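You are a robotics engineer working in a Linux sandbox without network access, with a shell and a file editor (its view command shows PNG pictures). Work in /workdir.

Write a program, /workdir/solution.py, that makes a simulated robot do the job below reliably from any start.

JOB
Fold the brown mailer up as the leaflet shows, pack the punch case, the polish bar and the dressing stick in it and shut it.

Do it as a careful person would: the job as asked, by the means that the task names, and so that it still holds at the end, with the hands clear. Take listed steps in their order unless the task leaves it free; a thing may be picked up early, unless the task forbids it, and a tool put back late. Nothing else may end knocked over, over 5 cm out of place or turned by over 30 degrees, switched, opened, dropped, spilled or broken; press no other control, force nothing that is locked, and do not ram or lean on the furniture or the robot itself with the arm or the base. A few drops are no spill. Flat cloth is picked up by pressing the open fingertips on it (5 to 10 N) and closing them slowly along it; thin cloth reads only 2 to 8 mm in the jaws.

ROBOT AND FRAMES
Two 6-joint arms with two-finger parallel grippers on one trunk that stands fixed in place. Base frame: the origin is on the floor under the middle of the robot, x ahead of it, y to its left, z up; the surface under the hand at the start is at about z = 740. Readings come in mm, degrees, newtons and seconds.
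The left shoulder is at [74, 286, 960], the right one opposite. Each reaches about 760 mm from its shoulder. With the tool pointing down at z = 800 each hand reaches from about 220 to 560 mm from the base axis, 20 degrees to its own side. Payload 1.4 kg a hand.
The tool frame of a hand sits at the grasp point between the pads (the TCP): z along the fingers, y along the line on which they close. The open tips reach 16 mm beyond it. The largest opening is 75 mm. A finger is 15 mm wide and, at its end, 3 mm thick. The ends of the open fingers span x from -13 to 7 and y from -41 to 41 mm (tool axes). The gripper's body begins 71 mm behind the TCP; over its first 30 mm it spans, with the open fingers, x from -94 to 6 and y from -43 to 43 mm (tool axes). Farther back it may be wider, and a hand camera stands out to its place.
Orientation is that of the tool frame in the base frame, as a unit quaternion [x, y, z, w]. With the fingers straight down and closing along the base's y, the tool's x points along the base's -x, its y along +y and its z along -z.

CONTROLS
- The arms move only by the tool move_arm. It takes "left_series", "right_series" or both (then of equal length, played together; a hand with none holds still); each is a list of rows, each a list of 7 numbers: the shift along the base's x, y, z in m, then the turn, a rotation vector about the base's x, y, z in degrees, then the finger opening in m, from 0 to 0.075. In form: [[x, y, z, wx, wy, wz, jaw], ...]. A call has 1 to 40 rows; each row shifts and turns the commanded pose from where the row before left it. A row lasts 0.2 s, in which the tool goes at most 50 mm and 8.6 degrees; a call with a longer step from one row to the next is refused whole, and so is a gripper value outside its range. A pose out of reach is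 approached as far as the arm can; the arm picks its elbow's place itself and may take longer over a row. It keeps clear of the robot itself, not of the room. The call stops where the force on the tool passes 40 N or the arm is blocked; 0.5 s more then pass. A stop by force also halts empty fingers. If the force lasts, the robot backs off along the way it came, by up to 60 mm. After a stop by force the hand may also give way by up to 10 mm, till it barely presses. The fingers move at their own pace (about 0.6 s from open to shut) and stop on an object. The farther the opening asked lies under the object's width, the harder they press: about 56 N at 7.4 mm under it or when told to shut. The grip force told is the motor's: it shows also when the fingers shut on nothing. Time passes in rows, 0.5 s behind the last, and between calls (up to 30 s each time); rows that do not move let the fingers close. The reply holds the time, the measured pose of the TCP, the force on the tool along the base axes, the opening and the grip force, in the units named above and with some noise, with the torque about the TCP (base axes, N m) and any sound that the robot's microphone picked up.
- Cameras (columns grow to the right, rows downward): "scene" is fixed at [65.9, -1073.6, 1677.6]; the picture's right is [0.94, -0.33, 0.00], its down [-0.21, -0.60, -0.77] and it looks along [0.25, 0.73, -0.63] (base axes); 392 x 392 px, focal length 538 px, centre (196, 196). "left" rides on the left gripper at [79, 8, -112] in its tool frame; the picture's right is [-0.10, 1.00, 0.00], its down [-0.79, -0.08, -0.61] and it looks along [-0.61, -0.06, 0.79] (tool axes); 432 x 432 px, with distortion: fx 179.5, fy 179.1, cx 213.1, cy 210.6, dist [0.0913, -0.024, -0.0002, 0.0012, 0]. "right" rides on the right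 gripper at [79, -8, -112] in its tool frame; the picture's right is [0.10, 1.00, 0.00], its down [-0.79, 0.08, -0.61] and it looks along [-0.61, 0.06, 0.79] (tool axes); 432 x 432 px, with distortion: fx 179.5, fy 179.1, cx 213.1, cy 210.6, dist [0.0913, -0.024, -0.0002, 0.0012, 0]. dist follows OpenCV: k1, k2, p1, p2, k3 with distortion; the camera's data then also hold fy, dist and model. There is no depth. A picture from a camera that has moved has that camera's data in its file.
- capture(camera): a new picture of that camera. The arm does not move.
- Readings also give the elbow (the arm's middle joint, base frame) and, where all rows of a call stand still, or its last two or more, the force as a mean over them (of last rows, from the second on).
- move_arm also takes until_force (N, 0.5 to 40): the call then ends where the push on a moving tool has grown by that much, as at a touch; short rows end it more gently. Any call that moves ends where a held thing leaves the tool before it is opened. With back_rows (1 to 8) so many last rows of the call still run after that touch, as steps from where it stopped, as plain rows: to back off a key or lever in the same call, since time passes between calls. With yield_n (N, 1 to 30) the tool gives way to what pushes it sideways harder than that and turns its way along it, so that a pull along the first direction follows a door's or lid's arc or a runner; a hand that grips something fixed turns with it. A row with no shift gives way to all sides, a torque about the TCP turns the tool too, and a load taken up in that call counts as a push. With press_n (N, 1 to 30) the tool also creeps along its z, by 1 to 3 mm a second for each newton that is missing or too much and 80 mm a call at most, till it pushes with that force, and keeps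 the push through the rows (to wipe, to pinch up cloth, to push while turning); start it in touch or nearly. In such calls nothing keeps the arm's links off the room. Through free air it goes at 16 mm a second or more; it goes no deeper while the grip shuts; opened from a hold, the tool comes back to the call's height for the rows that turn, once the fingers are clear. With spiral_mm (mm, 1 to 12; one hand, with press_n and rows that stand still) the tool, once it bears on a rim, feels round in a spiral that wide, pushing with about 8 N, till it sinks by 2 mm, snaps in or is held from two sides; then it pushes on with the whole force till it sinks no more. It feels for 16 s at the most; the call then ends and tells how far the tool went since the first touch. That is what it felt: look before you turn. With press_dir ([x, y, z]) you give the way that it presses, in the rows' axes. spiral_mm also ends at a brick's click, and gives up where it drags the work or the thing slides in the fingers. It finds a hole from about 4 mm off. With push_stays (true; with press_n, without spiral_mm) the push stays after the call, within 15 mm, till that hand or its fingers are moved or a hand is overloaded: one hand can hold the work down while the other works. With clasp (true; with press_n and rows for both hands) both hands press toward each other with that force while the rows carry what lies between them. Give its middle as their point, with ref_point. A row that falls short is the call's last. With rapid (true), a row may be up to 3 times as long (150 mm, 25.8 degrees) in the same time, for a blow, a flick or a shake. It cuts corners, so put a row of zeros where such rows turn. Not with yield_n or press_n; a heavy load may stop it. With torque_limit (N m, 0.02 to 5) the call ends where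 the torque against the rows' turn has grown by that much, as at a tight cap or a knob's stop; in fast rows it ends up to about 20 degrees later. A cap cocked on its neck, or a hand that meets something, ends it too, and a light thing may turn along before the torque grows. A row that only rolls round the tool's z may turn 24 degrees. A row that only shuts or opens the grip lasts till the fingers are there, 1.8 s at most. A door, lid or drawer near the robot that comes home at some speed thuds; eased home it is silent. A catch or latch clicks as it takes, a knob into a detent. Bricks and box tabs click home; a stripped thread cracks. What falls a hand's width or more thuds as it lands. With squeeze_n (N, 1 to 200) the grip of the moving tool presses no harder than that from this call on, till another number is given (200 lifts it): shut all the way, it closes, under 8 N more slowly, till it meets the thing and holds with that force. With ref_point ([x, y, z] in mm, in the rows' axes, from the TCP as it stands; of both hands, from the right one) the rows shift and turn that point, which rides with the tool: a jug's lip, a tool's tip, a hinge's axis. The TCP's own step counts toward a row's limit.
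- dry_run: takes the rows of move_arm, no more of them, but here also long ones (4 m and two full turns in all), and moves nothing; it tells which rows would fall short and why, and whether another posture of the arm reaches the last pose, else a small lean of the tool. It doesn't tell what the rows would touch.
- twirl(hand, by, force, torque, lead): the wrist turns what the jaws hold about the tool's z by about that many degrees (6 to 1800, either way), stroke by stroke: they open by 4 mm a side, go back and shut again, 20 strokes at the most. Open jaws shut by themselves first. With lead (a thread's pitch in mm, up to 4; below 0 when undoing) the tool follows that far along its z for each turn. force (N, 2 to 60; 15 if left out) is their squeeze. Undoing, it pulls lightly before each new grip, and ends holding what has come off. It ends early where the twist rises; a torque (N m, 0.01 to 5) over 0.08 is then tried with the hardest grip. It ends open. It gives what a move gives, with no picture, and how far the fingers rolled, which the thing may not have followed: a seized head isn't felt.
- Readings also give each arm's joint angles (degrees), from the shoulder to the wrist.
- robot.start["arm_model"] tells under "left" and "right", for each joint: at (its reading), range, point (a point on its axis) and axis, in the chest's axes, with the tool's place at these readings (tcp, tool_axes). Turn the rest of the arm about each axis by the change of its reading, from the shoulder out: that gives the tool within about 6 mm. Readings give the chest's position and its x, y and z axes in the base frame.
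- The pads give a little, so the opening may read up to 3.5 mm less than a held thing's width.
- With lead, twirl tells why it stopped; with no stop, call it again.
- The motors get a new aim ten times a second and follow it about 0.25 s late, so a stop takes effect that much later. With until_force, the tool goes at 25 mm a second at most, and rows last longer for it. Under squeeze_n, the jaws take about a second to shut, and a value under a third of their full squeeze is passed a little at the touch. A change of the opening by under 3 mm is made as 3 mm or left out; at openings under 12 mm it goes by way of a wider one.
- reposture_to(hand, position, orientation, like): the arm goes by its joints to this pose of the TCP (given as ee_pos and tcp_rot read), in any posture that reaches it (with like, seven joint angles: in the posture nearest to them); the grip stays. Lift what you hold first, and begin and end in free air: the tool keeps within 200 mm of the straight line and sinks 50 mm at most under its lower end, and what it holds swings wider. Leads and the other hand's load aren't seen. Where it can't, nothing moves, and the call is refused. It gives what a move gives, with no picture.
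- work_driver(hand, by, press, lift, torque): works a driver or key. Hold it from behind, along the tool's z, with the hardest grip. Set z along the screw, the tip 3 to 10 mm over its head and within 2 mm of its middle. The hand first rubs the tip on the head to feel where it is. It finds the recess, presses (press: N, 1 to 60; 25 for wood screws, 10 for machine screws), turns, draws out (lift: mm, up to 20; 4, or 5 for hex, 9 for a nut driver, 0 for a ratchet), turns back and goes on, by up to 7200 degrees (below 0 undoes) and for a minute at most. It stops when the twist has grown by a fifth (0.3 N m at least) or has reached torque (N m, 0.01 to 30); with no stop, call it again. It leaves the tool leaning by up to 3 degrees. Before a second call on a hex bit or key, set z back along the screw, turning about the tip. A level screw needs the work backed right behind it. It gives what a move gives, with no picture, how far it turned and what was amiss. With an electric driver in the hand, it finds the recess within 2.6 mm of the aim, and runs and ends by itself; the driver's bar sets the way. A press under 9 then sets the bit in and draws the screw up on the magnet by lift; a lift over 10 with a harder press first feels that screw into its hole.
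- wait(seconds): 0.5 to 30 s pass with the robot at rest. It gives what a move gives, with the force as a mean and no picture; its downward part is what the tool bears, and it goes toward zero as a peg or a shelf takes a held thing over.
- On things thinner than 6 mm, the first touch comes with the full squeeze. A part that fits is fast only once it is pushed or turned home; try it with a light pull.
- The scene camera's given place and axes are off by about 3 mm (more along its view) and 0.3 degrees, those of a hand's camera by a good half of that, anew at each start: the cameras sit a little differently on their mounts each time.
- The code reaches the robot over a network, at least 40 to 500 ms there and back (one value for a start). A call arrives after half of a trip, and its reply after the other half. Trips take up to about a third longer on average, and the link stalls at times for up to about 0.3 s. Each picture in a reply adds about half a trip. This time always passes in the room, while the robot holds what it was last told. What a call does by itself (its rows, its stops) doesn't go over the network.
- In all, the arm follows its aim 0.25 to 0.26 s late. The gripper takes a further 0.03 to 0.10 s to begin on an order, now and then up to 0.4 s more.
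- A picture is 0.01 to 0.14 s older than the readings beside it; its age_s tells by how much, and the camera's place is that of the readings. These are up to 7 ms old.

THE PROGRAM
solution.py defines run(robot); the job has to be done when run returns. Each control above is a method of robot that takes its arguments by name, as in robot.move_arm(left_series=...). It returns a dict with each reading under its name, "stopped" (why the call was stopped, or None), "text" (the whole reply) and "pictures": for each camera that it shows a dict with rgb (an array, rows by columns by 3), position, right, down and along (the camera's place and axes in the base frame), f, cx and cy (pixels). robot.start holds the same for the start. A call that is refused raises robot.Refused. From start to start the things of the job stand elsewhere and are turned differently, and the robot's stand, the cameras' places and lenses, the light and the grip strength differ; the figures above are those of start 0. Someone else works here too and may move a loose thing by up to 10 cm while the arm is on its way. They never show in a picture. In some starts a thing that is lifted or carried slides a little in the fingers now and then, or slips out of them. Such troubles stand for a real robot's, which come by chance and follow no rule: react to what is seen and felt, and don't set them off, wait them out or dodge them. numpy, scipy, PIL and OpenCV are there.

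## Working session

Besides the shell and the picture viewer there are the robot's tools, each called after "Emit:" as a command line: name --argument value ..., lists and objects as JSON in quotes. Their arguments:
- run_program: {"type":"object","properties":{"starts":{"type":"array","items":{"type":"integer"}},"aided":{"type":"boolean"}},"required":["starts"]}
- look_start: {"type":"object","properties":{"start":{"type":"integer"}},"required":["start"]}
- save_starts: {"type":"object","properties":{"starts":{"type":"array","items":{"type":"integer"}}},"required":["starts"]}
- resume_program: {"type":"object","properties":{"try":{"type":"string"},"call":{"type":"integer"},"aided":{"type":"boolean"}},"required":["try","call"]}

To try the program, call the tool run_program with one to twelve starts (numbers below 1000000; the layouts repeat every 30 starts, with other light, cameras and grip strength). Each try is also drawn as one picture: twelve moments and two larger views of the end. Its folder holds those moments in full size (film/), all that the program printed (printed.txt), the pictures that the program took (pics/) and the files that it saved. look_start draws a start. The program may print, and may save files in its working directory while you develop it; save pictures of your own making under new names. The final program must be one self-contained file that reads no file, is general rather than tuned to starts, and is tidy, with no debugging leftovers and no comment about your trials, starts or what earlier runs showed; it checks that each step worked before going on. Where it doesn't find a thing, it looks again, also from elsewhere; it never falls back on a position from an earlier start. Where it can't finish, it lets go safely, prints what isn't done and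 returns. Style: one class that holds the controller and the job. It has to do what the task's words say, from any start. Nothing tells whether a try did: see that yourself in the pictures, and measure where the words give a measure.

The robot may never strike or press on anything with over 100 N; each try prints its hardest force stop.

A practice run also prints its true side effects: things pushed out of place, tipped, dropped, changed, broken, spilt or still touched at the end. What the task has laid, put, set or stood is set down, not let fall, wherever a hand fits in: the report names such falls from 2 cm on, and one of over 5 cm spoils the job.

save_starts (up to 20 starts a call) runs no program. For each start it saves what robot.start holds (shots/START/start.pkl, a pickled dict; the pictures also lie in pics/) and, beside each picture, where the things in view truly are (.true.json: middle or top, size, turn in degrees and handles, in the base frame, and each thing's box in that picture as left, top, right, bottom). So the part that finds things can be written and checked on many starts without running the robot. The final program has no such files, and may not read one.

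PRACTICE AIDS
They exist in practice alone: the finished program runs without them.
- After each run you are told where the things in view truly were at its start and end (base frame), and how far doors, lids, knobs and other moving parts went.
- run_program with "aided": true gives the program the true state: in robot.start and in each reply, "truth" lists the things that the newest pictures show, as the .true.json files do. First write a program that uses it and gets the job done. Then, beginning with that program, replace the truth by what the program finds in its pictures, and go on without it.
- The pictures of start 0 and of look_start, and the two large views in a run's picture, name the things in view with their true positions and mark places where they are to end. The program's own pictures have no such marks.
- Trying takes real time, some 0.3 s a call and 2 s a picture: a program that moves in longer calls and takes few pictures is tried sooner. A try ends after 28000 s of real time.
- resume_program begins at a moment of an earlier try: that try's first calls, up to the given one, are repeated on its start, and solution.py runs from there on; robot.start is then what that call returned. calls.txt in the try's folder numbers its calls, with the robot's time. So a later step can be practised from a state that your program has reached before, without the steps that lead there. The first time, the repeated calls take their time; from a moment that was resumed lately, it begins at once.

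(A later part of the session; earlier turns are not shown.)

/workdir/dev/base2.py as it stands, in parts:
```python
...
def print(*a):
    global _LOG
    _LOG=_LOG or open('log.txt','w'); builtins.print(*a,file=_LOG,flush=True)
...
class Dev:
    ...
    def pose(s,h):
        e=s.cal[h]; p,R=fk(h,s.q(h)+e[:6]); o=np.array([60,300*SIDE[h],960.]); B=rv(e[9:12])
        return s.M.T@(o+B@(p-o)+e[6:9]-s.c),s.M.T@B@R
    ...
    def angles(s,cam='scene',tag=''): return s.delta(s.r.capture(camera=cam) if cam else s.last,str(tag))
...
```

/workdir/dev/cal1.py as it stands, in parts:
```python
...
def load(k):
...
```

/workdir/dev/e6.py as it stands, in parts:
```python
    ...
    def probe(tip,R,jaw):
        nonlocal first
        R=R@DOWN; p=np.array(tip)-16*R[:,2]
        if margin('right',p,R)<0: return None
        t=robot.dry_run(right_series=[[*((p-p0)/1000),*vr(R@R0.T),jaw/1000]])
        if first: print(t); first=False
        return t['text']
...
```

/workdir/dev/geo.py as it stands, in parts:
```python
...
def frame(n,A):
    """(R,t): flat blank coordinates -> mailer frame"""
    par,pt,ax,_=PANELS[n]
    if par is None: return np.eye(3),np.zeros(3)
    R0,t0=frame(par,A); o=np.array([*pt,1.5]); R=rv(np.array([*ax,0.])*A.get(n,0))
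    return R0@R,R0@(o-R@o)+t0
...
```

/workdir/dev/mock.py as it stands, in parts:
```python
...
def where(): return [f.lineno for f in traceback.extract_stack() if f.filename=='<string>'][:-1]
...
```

```bash
mkdir -p /workdir/src && cd /workdir && cat > src/a_head.py <<'E'
"""Folds the brown mailer as its leaflet shows, packs three things in it and shuts it.

Lengths are in mm, angles in degrees, forces in N and moments in N m.  A side is +1 (left) or -1
(right) and names a hand as well as a half of the mailer.  The mailer frame lies on the table under
the middle of the mailer's bottom, with x toward the lid and y to the left.
"""
import re
from collections import Counter, namedtuple

import cv2
import numpy as np
from scipy.optimize import least_squares
from scipy.spatial.transform import Rotation

SIDES = (1, -1)
HAND = {1: "left", -1: "right"}
TABLE = 740.0
UP = np.array([0.0, 0.0, 1.0])
ZERO = np.zeros(3)
EYE = np.eye(3)


def rot(vector):
    return cv2.Rodrigues(np.radians(np.asarray(vector, float)))[0]


def rot_vector(matrix):
    return Rotation.from_matrix(matrix).as_rotvec(degrees=True)


def rx(angle):
    return rot((angle, 0, 0))


def ry(angle):
    return rot((0, angle, 0))


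def rz(angle):
    return rot((0, 0, angle))


def sin(angle):
    return np.sin(np.radians(angle))


def cos(angle):
    return np.cos(np.radians(angle))


def bearing(x, y):
    return np.degrees(np.arctan2(y, x))


def norm(vectors):
    return np.linalg.norm(vectors, axis=-1)


def unit(vectors):
    return vectors / (norm(vectors)[..., None] + 1e-9)


def sweep(start, end, step):
    """Evenly spaced values after start, up to and including end."""
    return np.linspace(start, end, int(np.ceil(abs(end - start) / step + 1e-6)) + 1)[1:]


# ---------------------------------------------------------------------------------------- the arms

DOWN = np.diag([-1.0, 1.0, -1.0])
TIP = (-1, 0, 16)                # middle of the shut fingertips, in tool axes
CORNER = (7, 0, 16)              # their corner on the camera's side
UPPER_ARM, FOREARM, ELBOW_KINK, WRIST = 264.0, 252.24, 13.76, 74.0
JOINT_LOW = np.array([-148, -88, 20, -88, 2, -118])
JOINT_HIGH = np.array([173, 118, 175, 88, 178, 118])
STIFFNESS = np.radians([80, 80, 80, 10, 10, 10])             # N m for each degree
STICTION = np.array([0.17, 0.42, 0.42, 0.30, 0.32, 0.32])    # what a joint trails by
# Likely size of an arm's errors: joint zeros, shift and turn of its foot, shift and turn of its camera.
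ARM_ERROR = np.array([0.5, 1, 1, 2, 2, 2] + [6] * 3 + [0.5] * 3 + [2] * 3 + [0.2] * 3)

# Where a hand is to be.  jaw None keeps the opening; load is the force and moment it is to exert.
Pose = namedtuple("Pose", "tcp axes jaw load", defaults=(None, np.zeros(6)))


def arm_foot(side):
    return np.array([60.0, 300.0 * side, 960.0])


def arm_chain(side, q):
    """A point on each joint's axis, the axes, and the tool's place and axes at these joint angles."""
    swing = rz(-side * q[0])
    shoulder = arm_foot(side) + swing @ (20, 0, 0)
    elbow = shoulder + swing @ ry(q[1]) @ UP * UPPER_ARM
    pitch = elbow + swing @ ry(q[1] + q[2] - ELBOW_KINK) @ UP * FOREARM
    pitched = swing @ ry(q[1] + q[2] + q[3] - 180)
    wrist = pitch - pitched[:, 2] * WRIST
    tilted = pitched @ rx(side * (q[4] - 90))
    tool = tilted @ rz(side * q[5]) @ DOWN
    points = np.array([arm_foot(side), shoulder, elbow, pitch, wrist, wrist])
    axes = np.array([-side * UP, *[swing[:, 1]] * 3, side * pitched[:, 0], side * tilted[:, 2]])
    return points, axes, wrist + tool @ (44, 0, 166.3), tool


def tool_at(side, q):
    return arm_chain(side, q)[2:]


def joints_for(side, tcp, axes):
    """Joint angles for a tool pose; beyond the arm's reach, those of the stretched arm."""
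    wrist = tcp - axes @ (44, 0, 166.3) - arm_foot(side)
    swing = bearing(*wrist[:2])
    pitch, tilt, roll = Rotation.from_matrix(rz(-swing) @ axes @ DOWN).as_euler("YXZ", degrees=True)
    out, high = norm(wrist[:2]) - 20 + WRIST * sin(pitch), wrist[2] + WRIST * cos(pitch)
    bend = (out ** 2 + high ** 2 - UPPER_ARM ** 2 - FOREARM ** 2) / (2 * UPPER_ARM * FOREARM)
    bend = np.degrees(np.arccos(np.clip(bend, -1, 1)))
    shoulder = bearing(high, out) - bearing(UPPER_ARM + FOREARM * cos(bend), FOREARM * sin(bend))
    elbow = bend + ELBOW_KINK
    return np.array([-side * swing, shoulder, elbow, pitch + 180 - shoulder - elbow,
                     90 + side * tilt, side * roll])


def joint_room(side, pose):
    """How far the nearest joint is from its end at this pose."""
    q = joints_for(side, pose.tcp, pose.axes)
    return min((q - JOINT_LOW).min(), (JOINT_HIGH - q).min())


def true_tool(side, q, error):
    """Where the tool really is when the joints read q."""
    tcp, axes = tool_at(side, q + error[:6])
    turn = rot(error[9:12])
    return arm_foot(side) + turn @ (tcp - arm_foot(side)) + error[6:9], turn @ axes


def true_camera(side, q, picture, error):
    """Where a hand's camera really was for a picture, and its axes."""
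    read_tcp, read_axes = tool_at(side, q)
    tcp, axes = true_tool(side, q, error)
    mount = read_axes.T @ (picture["position"] - read_tcp) + error[12:15]
    return tcp + axes @ mount, axes @ rot(error[15:]) @ read_axes.T @ camera_axes(picture)


def hand_pose(point, turn=EYE, jaw=None, spot=TIP, force=ZERO, moment=ZERO):
    """The hand, turned from straight down, with its spot (tool axes) at point and exerting force there."""
    axes = turn @ DOWN
    lever = axes @ spot
    return Pose(np.asarray(point) - lever, axes, jaw, np.r_[force, moment + np.cross(lever, force) / 1000])


def drawn_back(pose, distance, jaw=None):
    return Pose(pose.tcp - distance * pose.axes[:, 2], pose.axes, jaw)


def lifted(pose, height, jaw=None):
    return Pose(pose.tcp + height * UP, pose.axes, jaw)


# -------------------------------------------------------------------------------------- the mailer

HALF = 1.5                       # half the card's thickness
Panel = namedtuple("Panel", "parent hinge axis outline")


def draw_blank():
    """The panels of the flat blank, parents first.  A positive angle folds a panel up."""
    def whole(left):
        return left + [(x, -y) for x, y in left[::-1]]

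    panels = {
        "base": (None, (0, 0), (0, 0), whole([(-59, 98), (59, 98)])),
        "front": ("base", (-59, 0), (0, 1),
                  whole([(-121.5, 0.5), (-124.4, 7.1), (-131.5, 10), (-131.5, 95), (-59, 95)])),
        "back": ("base", (59, 0), (0, -1), whole([(59, 95), (131.7, 95)])),
        "lid": ("back", (131.7, 0), (0, -1), whole([(131.7, 87.3), (246.7, 87.3)])),
        "tuck": ("lid", (246.7, 0), (0, -1), whole([(246.7, 85), (290, 83), (305, 78), (311, 70), (313, 60)])),
    }
    ear = [(130, 95), (127.5, 125), (113.5, 150.3), (65, 150.3), (61.5, 146.5), (61.5, 95)]
    wing = [(133.5, 87.3), (135.5, 100), (140, 110), (147, 120), (157, 131), (170, 143), (181, 152),
            (216, 152), (238, 87.3)]
    inner = [(56, 178.2), (54.3, 249.3), (41, 249.3), (41, 253), (21, 253), (21, 249.3)]
    halves = {
        "front ear": ("front", 95, [(-x, y) for x, y in ear]),
        "back ear": ("back", 95, ear),
        "wing": ("lid", 87.3, wing),
        "outer": ("base", 98, [(-59.7, 98), (-59.7, 171.3), (59.7, 171.3), (59.7, 98)]),
        "top": ("outer", 171.3, [(-57, 171.3), (-57, 178.2), (57, 178.2), (57, 171.3)]),
        "inner": ("top", 178.2, inner + [(-x, y) for x, y in inner[::-1]]),
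    }
    for side in SIDES:
        for name, (parent, hinge, outline) in halves.items():
            panels[name, side] = ((parent, side) if parent in halves else parent, (0, side * hinge), (side, 0),
                                  [(x, side * y) for x, y in outline])
    return {name: Panel(parent, np.array([*hinge, HALF]), np.array([*axis, 0.0]), np.array(outline, float))
            for name, (parent, hinge, axis, outline) in panels.items()}


PANELS = draw_blank()
CREASES = list(PANELS)[1:]
# The packs in the order of the task, with their length, width and height.
PACKS = {"punch case": (125, 42, 17), "polish bar": (110, 36, 17), "dressing stick": (100, 25, 17)}


def mailer_frame(place):
    return rz(place[2]), np.array([place[0], place[1], TABLE])


def panel_frames(place, angles):
    """For each panel the turn and shift that take its points of the flat blank to the base frame."""
    frames = {"base": mailer_frame(place)}
    for name in CREASES:
        panel = PANELS[name]
        turn, shift = frames[panel.parent]
        fold = rot(panel.axis * angles[name])
        frames[name] = turn @ fold, turn @ (panel.hinge - fold @ panel.hinge) + shift
    return frames


def lineage(name):
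    """The creases that move a panel."""
    return [] if name == "base" else [name] + lineage(PANELS[name].parent)


def rim_samples(outline, step):
    """Points along a polygon and the outward normals there."""
    winding = np.sign(cv2.contourArea(outline.astype(np.float32), True))
    points, normals = [], []
    for a, b in zip(outline, np.roll(outline, -1, 0)):
        count = round(norm(b - a) / step)
        points += [[*(a + (b - a) * (i + 0.5) / count), HALF] for i in range(count)]
        normals += [winding * unit(np.array([b[1] - a[1], a[0] - b[0], 0]))] * count
    return np.array(points), np.array(normals)


def stencil(outline):
    """The polygon as a mask with cells of 1 mm, and the place of the first cell."""
    corner = np.floor(outline.min(0)) - 2
    mask = np.zeros(np.ceil(outline.max(0) - corner + 3).astype(int)[::-1], np.uint8)
    return cv2.fillPoly(mask, [np.round(16 * (outline - corner)).astype(np.int32)], 1, shift=4), corner


RIMS = {name: rim_samples(panel.outline, 6) for name, panel in PANELS.items()}
STENCILS = {name: stencil(panel.outline) for name, panel in PANELS.items()}
RIM_PANEL = np.concatenate([[i] * len(RIMS[name][0]) for i, name in enumerate(PANELS)])
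MOVED_BY = np.array([[crease in lineage(name) for crease in CREASES] for name in PANELS])


def first_hit(eye, points, frames):
    """The panel (-1: none) that the ray from eye through each point meets first, and how far along."""
    hit, reach = np.full(len(points), -1), np.full(len(points), np.inf)
    for i, (name, (turn, shift)) in enumerate(frames.items()):
        start, ray = (eye - shift) @ turn, (points - eye) @ turn
        along = (HALF - start[2]) / (ray[:, 2] + 1e-9)
        mask, corner = STENCILS[name]
        cell = np.clip(start[:2] + along[:, None] * ray[:, :2] - corner + 0.5, 0, np.array(mask.shape[::-1]) - 1)
        nearer = (mask[cell[:, 1].astype(int), cell[:, 0].astype(int)] > 0) & (along > 0) & (along < reach)
        hit[nearer], reach[nearer] = i, along[nearer]
    return hit, reach


E
cat > src/b_pics.py <<'E'
# ------------------------------------------------------------------------------------ the pictures

# A picture with the camera's true place and axes (columns: right, down, along) and maps made from it.
View = namedtuple("View", "picture eye axes card table warmth slope")
# Edges of the mailer that a view should show: points, their image normals, panels, and which have no card behind.
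Edges = namedtuple("Edges", "points normals panels open")


def camera_axes(picture):
    return np.column_stack([picture["right"], picture["down"], picture["along"]])


def tints(rgb):
    """Red over green, green over blue, and the brightness of each pixel."""
    red, green, blue = np.moveaxis(cv2.GaussianBlur(rgb.astype(np.float32), (0, 0), 0.6), 2, 0)
    total = red + green + blue + 20
    return (red - green) / total, (green - blue) / total, total


def make_view(picture, eye, axes):
    rgb = picture["rgb"].astype(np.float32)
    warm, yellow, total = tints(rgb)
    card = (warm > 0.005) & (warm < 0.17) & (yellow > 0.04) & (yellow < 0.2) & (warm + 0.5 * yellow > 0.055)
    table = (warm < -0.02) & (yellow > -0.025) & (total > 140)
    light = np.log(cv2.GaussianBlur(rgb, (0, 0), 0.8) + 15)
    dx, dy = (cv2.Sobel(light, -1, *order, scale=1 / 8) for order in ((1, 0), (0, 1)))
    slope = np.dstack([(dx * dx).mean(2), (dx * dy).mean(2), (dy * dy).mean(2)])
    return View(picture, eye, axes, card.astype(np.float32), table.astype(np.float32),
                rgb @ np.float32([1, -0.5, -0.5]), slope)


def project(view, points):
    """Pixels of points; those behind the camera or far to its side land outside the picture."""
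    picture, local = view.picture, (points - view.eye) @ view.axes
    x, y = np.moveaxis(local[..., :2] / np.maximum(local[..., 2:], 1), -1, 0)
    k1, k2, p1, p2, _ = picture.get("dist", np.zeros(5))
    r2 = np.minimum(x * x + y * y, 3.2)
    gain = 1 + k1 * r2 + k2 * r2 * r2 + 2 * np.clip(p1 * y + p2 * x, -0.1, 0.1)
    return np.stack([picture["f"] * (x * gain + p2 * r2) + picture["cx"],
                     picture.get("fy", picture["f"]) * (y * gain + p1 * r2) + picture["cy"]], -1)


def sample(image, pixels):
    """The image at an array (rows, columns, 2) of pixels; zero outside it."""
    return cv2.remap(image, np.clip(pixels, -9, 9999).astype(np.float32), None, cv2.INTER_LINEAR)


def visible_edges(view, frames):
    """The samples of the panels' rims that should show as an edge in this view."""
    points = np.vstack([RIMS[name][0] @ turn.T + shift for name, (turn, shift) in frames.items()])
    outward = np.vstack([RIMS[name][1] @ turn.T for name, (turn, _) in frames.items()])
    faces = np.array([turn[:, 2] for turn, _ in frames.values()])
    face, ray = faces[RIM_PANEL], points - view.eye
    along = np.cross(face, outward)
    across = unit(np.cross(ray, along))
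    across *= np.sign((across * outward).sum(1))[:, None]
    gap = across * (2 * norm(ray) / view.picture["f"])[:, None]
    inside, depth = first_hit(view.eye, points - gap, frames)
    outside, beyond = first_hit(view.eye, points + gap, frames)
    steps = (abs((faces[outside] * face).sum(1)) < 0.8) | ((beyond - np.minimum(depth, 9)) * norm(ray) > 20)
    points = points + HALF * face * np.sign((across * face).sum(1))[:, None]
    pixels = project(view, points)
    seen = (inside == RIM_PANEL) & (outside != RIM_PANEL) & ((outside < 0) | steps) & (beyond > 0.97)
    seen &= (pixels > 3).all(1) & (pixels < np.array(view.card.shape[::-1]) - 4).all(1)
    tangent, out = project(view, points + along) - pixels, project(view, points + across) - pixels
    normals = unit(tangent[:, ::-1] * (1, -1))
    normals *= np.sign((normals * out).sum(1))[:, None]
    seen &= norm(tangent) * norm(ray) / view.picture["f"] > 0.3
    return Edges(points[seen], normals[seen], RIM_PANEL[seen], outside[seen] < 0)


def profile(view, edges, offsets):
    """Pixels across each edge, and how steeply the picture changes there in that direction."""
    pixels = project(view, edges.points)[:, None] + offsets[:, None] * edges.normals[:, None]
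    nx, ny = edges.normals.T
    weights = np.stack([nx * nx, 2 * nx * ny, ny * ny], 1)[:, None]
    return pixels, np.sqrt(np.maximum((sample(view.slope, pixels) * weights).sum(2), 0))


def find_edges(view, edges, reach):
    """Where the picture has each edge, within reach pixels, and the weight that finding deserves."""
    offsets = np.arange(-reach - 4, reach + 4.1, 0.5)
    pixels, slope = profile(view, edges, offsets)
    card, table = (np.cumsum(sample(image, pixels), 1) for image in (view.card, view.table))
    at, rows = np.arange(8, len(offsets) - 8), np.arange(len(pixels))
    card_in, card_out = (card[:, at - 2] - card[:, at - 8]) / 6, (card[:, at + 7] - card[:, at + 1]) / 6
    table_out = (table[:, at + 7] - table[:, at + 1]) / 6
    farther = 0.2 * abs(offsets[at]) / reach

    # Card against the table: the middle of the change in colour.
    score = card_in * table_out * edges.open[:, None] - farther
    sharp, best = score.max(1) > 0.5, at[score.argmax(1)]
    run = sample(view.warmth, pixels)[rows[:, None], best[:, None] + np.arange(-8, 9)]
    first, last = run[:, :3].mean(1, keepdims=True), run[:, -3:].mean(1, keepdims=True)
    by_colour = offsets[best] - 4.25 + 0.5 * np.clip((run - last) / (first - last + 1e-3), -0.2, 1.2).sum(1)

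    # Card against anything else: the steepest change.
    peaks = (slope[:, at] >= slope[:, at - 1]) & (slope[:, at] >= slope[:, at + 1])
    score = np.minimum(slope[:, at] / 0.08, 1) * peaks * card_in * np.maximum(card_out, edges.open[:, None])
    score -= 2 * farther
    offset = np.where(sharp, by_colour, offsets[at[score.argmax(1)]])
    weight = np.where(sharp, 1.0, 0.4 * (score.max(1) > 0.25))
    return project(view, edges.points) + offset[:, None] * edges.normals, weight


def edge_system(view, place, angles, reach, sharp_only=False):
    """Normal equations that pull the model onto a view: for its place, its creases and the camera."""
    frames = panel_frames(place, angles)
    edges = visible_edges(view, frames)
    if not len(edges.points):
        return np.zeros((0, 9 + len(CREASES))), np.zeros(0), np.zeros(0)
    found, weight = find_edges(view, edges, reach)
    points, pixels = edges.points, project(view, edges.points)
    pull = np.stack([((project(view, points + d) - pixels) * edges.normals).sum(1) for d in EYE], 1)

    def about(origin):
        return np.radians(np.cross(points - origin, pull))

    columns = [pull[:, :2], about(frames["base"][1])[:, 2]]
    for i, name in enumerate(CREASES):
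        turn, shift = frames[name]
        columns.append(about(turn @ PANELS[name].hinge + shift) @ turn @ PANELS[name].axis * MOVED_BY[edges.panels, i])
    rows = np.column_stack(columns + [-pull, -about(view.eye)])
    used = weight > (0.9 if sharp_only else 0)
    return rows[used], ((found - pixels) * edges.normals).sum(1)[used], weight[used]


def robust_step(rows, misses, weight, scale, doubt, strayed):
    """Least squares that outliers do not sway, held by doubt to where it was before it strayed."""
    step = np.zeros(rows.shape[1])
    for width in scale * np.array([4, 2, 1, 1, 1]):
        trust = (weight / 0.7) ** 2 / (1 + ((misses - rows @ step) / width) ** 2) ** 2
        information = rows.T @ (rows * trust[:, None]) + np.diag(doubt ** -2.0)
        step = np.linalg.solve(information, rows.T @ (trust * misses) - strayed / doubt ** 2)
    return step, information


def fit_camera(view, place):
    """The view with its camera moved to where it saw the flat blank from, and how well that is known."""
    doubt, strayed = np.array([30.0] * 3 + [8.0] * 3), np.zeros(6)
    for reach in (16, 12, 8, 5, 3, 3):
        rows, misses, weight = edge_system(view, place, dict.fromkeys(CREASES, 0), reach, True)
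        step, information = robust_step(rows[:, -6:], misses, weight, max(1, reach / 4), doubt, strayed)
        view = view._replace(eye=view.eye + step[:3], axes=rot(step[3:]) @ view.axes)
        strayed += step
    return view, information, np.sum(abs(misses) < 1)


def search_place(views, place, angles, reach, swing):
    """The place within reach and swing where the outline best parts card from table, and its score."""
    frames, probes = panel_frames(place, angles), []
    turn, origin = frames["base"]
    for view in views:
        if reach > 100:
            points = np.vstack([RIMS[name][0] + depth * RIMS[name][1] for name in PANELS for depth in (-18, 18)])
            points = points[::3] @ turn.T + origin
        else:
            edges = visible_edges(view, frames)
            rim, ray = edges.points[edges.open][::2], edges.points[edges.open][::2] - view.eye
            out = edges.normals[edges.open][::2] @ view.axes[:, :2].T * norm(ray)[:, None] / view.picture["f"]
            points = np.vstack([rim + depth * out for depth in (-9, -3, 3, 9)])
        if len(points):
            sign = np.where(first_hit(view.eye, points, frames)[0] >= 0, 1.0, -1.0)
            probes.append((view, view.card - view.table, (points - origin) @ turn, sign))
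    best, step = (0.0, tuple(place)), reach / 7
    for count in (7, 3, 3):
        x0, y0, yaw0 = best[1]
        grid = np.arange(-count, count + 1)
        shifts = np.array([(x0 + step * i, y0 + step * j, TABLE) for i in grid for j in grid])
        for yaw in yaw0 + grid * step * swing / reach:
            scores = sum(sample(image, project(view, shifts[:, None] + points @ rz(yaw).T)) @ sign
                         for view, image, points, sign in probes) + np.zeros(len(shifts))
            best = max(best, (scores.max(), (*shifts[scores.argmax(), :2], yaw)))
        step /= 3
    return np.array(best[1]), best[0] / max(1, sum(len(probe[3]) for probe in probes))


E
cat > v/t1.py <<'E'
import pickle,time,json,glob
exec(open('src/a_head.py').read()+open('src/b_pics.py').read())
np.set_printoptions(precision=1,suppress=True,linewidth=200)
FLAT=dict.fromkeys(CREASES,0)
for n in range(0,30):
    st=pickle.load(open(f'shots/{n}/start.pkl','rb')); T={}
    for f in glob.glob(f'shots/{n}/pics/*.true.json'):
        for t in json.load(open(f))['things']: T.setdefault(t['name'],t)
    m=T['brown mailer']; tr=np.array([*m['centre'][:2],(m['yaw']+270)%360-180]); s=f'{n} '
    t=time.time()
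    for cam,p in st['pictures'].items():
        v=make_view(p,p['position'],camera_axes(p)); pl,sc=search_place([v],(340,0,0),FLAT,200,50)
        v2,H,k=fit_camera(v,pl); s+=f'| {cam[0]} {pl-tr} {sc:.2f} n{k} '
    print(s,round(time.time()-t,1))
E
python3 v/t1.py
```

```text
0 | s [11.2 11.2 -1.2] 0.85 n229 | r [-1.5 23.9  1.2] 0.70 n145 | l [-4.7 -1.5  1.2] 0.92 n241  0.7
1 | s [  4.5 -10.8   0.9] 0.97 n264 | r [-1.8  5.1  4.1] 0.77 n199 | l [-1.8 -1.3  0.9] 0.93 n274  0.7
2 | s [0.7 1.1 0.6] 0.87 n257 | r [29.3 17.  -6.5] 0.86 n226 | l [-12.   -2.   -2.6] 0.85 n231  0.9
3 | s [6.8 3.6 0.4] 0.88 n218 | r [16.3 13.1  2.8] 0.77 n184 | l [-12.3  -6.    2. ] 0.90 n222  0.7
4 | s [  9.8 -13.3   1.2] 0.88 n211 | r [-15.6  -0.6   1.2] 0.85 n185 | l [ 22.5 -16.4   1.2] 0.81 n191  0.7
5 | s [15.1 -7.6  0.9] 0.84 n208 | r [15.1  8.3 -0.7] 0.83 n231 | l [-4.  -1.2 -0.7] 0.82 n168  0.7
6 | s [-2.6 -3.1  1.7] 0.91 n192 | r [ 3.7 -3.1  1.7] 0.82 n178 | l [ -9.  -25.3   1.7] 0.86 n202  0.8
7 | s [14.7 -6.   0.6] 0.88 n203 | r [-26.6 -18.7   1.4] 0.76 n175 | l [ 17.9 -37.8   2.2] 0.76 n189  0.8
8 | s [ 8.4 -5.4  0.3] 0.83 n177 | r [-4.3 -2.2  0.3] 0.74 n138 | l [-4.3 -5.4  3.5] 0.73 n165  0.7
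9 | s [-4.5 -7.3  1. ] 0.96 n253 | r [ -1.3 -16.8   2.6] 0.82 n181 | l [ 11.3 -10.4   3.4] 0.84 n117  0.7
10 | s [12.1 -8.1  0.1] 0.87 n184 | r [  2.6 -14.5   1.7] 0.79 n104 | l [ -3.7 -11.3   0.1] 0.89 n248  1.3
11 | s [ 3.9 -7.1  2. ] 0.91 n229 | r [-2.4  2.4  2. ] 0.84 n168 | l [ 7.1 -0.7  3.5] 0.89 n217  1.3
12 | s [-1.8 -2.7  0.8] 0.95 n239 | r [36.3 19.5 -7.1] 0.86 n207 | l [-14.5  29.1   1.6] 0.85 n257  0.8
13 | s [ 5.5 -4.   0.8] 0.95 n243 | r [24.5  2.3 -0.8] 0.40 n69 | l [-16.7  -0.9  -0.8] 0.90 n211  0.7
14 | s [ 2.3 -3.8 -0.3] 0.63 n165 | r [15.  24.8  2.9] 0.86 n233 | l [-0.9 12.1 -1.1] 0.85 n198  0.7
15 | s [ 6.9 -0.2  1. ] 0.89 n224 | r [10.   9.4  4.2] 0.87 n209 | l [-12.2   3.    0.2] 0.92 n220  0.8
16 | s [-3.9 -3.4  1.4] 0.87 n152 | r [18.3 22.  -2.6] 0.83 n160 | l [-0.7  2.9 -0.2] 0.82 n156  0.8
17 | s [12.9 -4.8  0.1] 0.79 n232 | r [ 9.7  1.5 -1.4] 0.74 n178 | l [ 6.5 -8.   2.5] 0.83 n227  0.7
18 | s [ 8.9 -3.6  1.3] 0.85 n224 | r [24.8 12.2 -1.1] 0.78 n172 | l [ -3.8 -16.3  -1.1] 0.89 n214  0.8
19 | s [ 1.3 12.2  0.1] 0.68 n155 | r [ -5.1 -25.9   0.9] 0.53 n159 | l [-43.2   5.8  -3. ] 0.82 n211  0.7
20 | s [-1.4 16.3 -0. ] 0.85 n164 | r [ -4.6 -15.5   1.6] 0.83 n189 | l [ 20.8 -21.8   1.6] 0.84 n178  0.7
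21 | s [ 7.2 -2.2  0.5] 0.88 n210 | r [ -2.4 -21.3   2.8] 0.73 n175 | l [ 19.9 -30.8   3.6] 0.84 n174  0.8
22 | s [ 2.1 -9.2  1.6] 0.80 n116 | r [18.  25.7  1.6] 0.83 n160 | l [-10.6 -18.7   4.8] 0.87 n186  1.1
23 | s [ 8.8 -1.  -0.5] 0.81 n192 | r [ 8.8 14.9 -2.1] 0.82 n176 | l [-3.9 11.7 -4.5] 0.85 n205  0.9
24 | s [ 2.1 -2.  -0. ] 0.96 n272 | r [ 14.8 -17.9  -0. ] 0.67 n79 | l [-10.6 -30.6  -2.4] 0.89 n238  1.0
25 | s [-4.3  3.   0.1] 0.84 n213 | r [  5.3 -25.6   0.9] 0.81 n207 | l [-10.6 -25.6   5.6] 0.88 n220  1.0
26 | s [-2.6  0.4 -0.8] 0.65 n158 | r [-12.1 -25.    2.4] 0.71 n162 | l [-18.5  -9.1  -2.4] 0.60 n130  0.9
27 | s [ 9.3 -0.6  0.6] 0.98 n300 | r [ 6.1 18.5 -0.2] 0.64 n146 | l [-0.3  5.8  2.2] 0.90 n270  1.0
28 | s [3.5 0.4 0.9] 0.87 n261 | r [6.7 3.6 1.7] 0.87 n216 | l [22.5 -9.1  4. ] 0.87 n253  1.2
29 | s [ 1.5 -1.  -0.1] 0.90 n251 | r [-11.2 -29.5   4.7] 0.83 n237 | l [-20.7   5.4  -0.9] 0.81 n222  1.1
```

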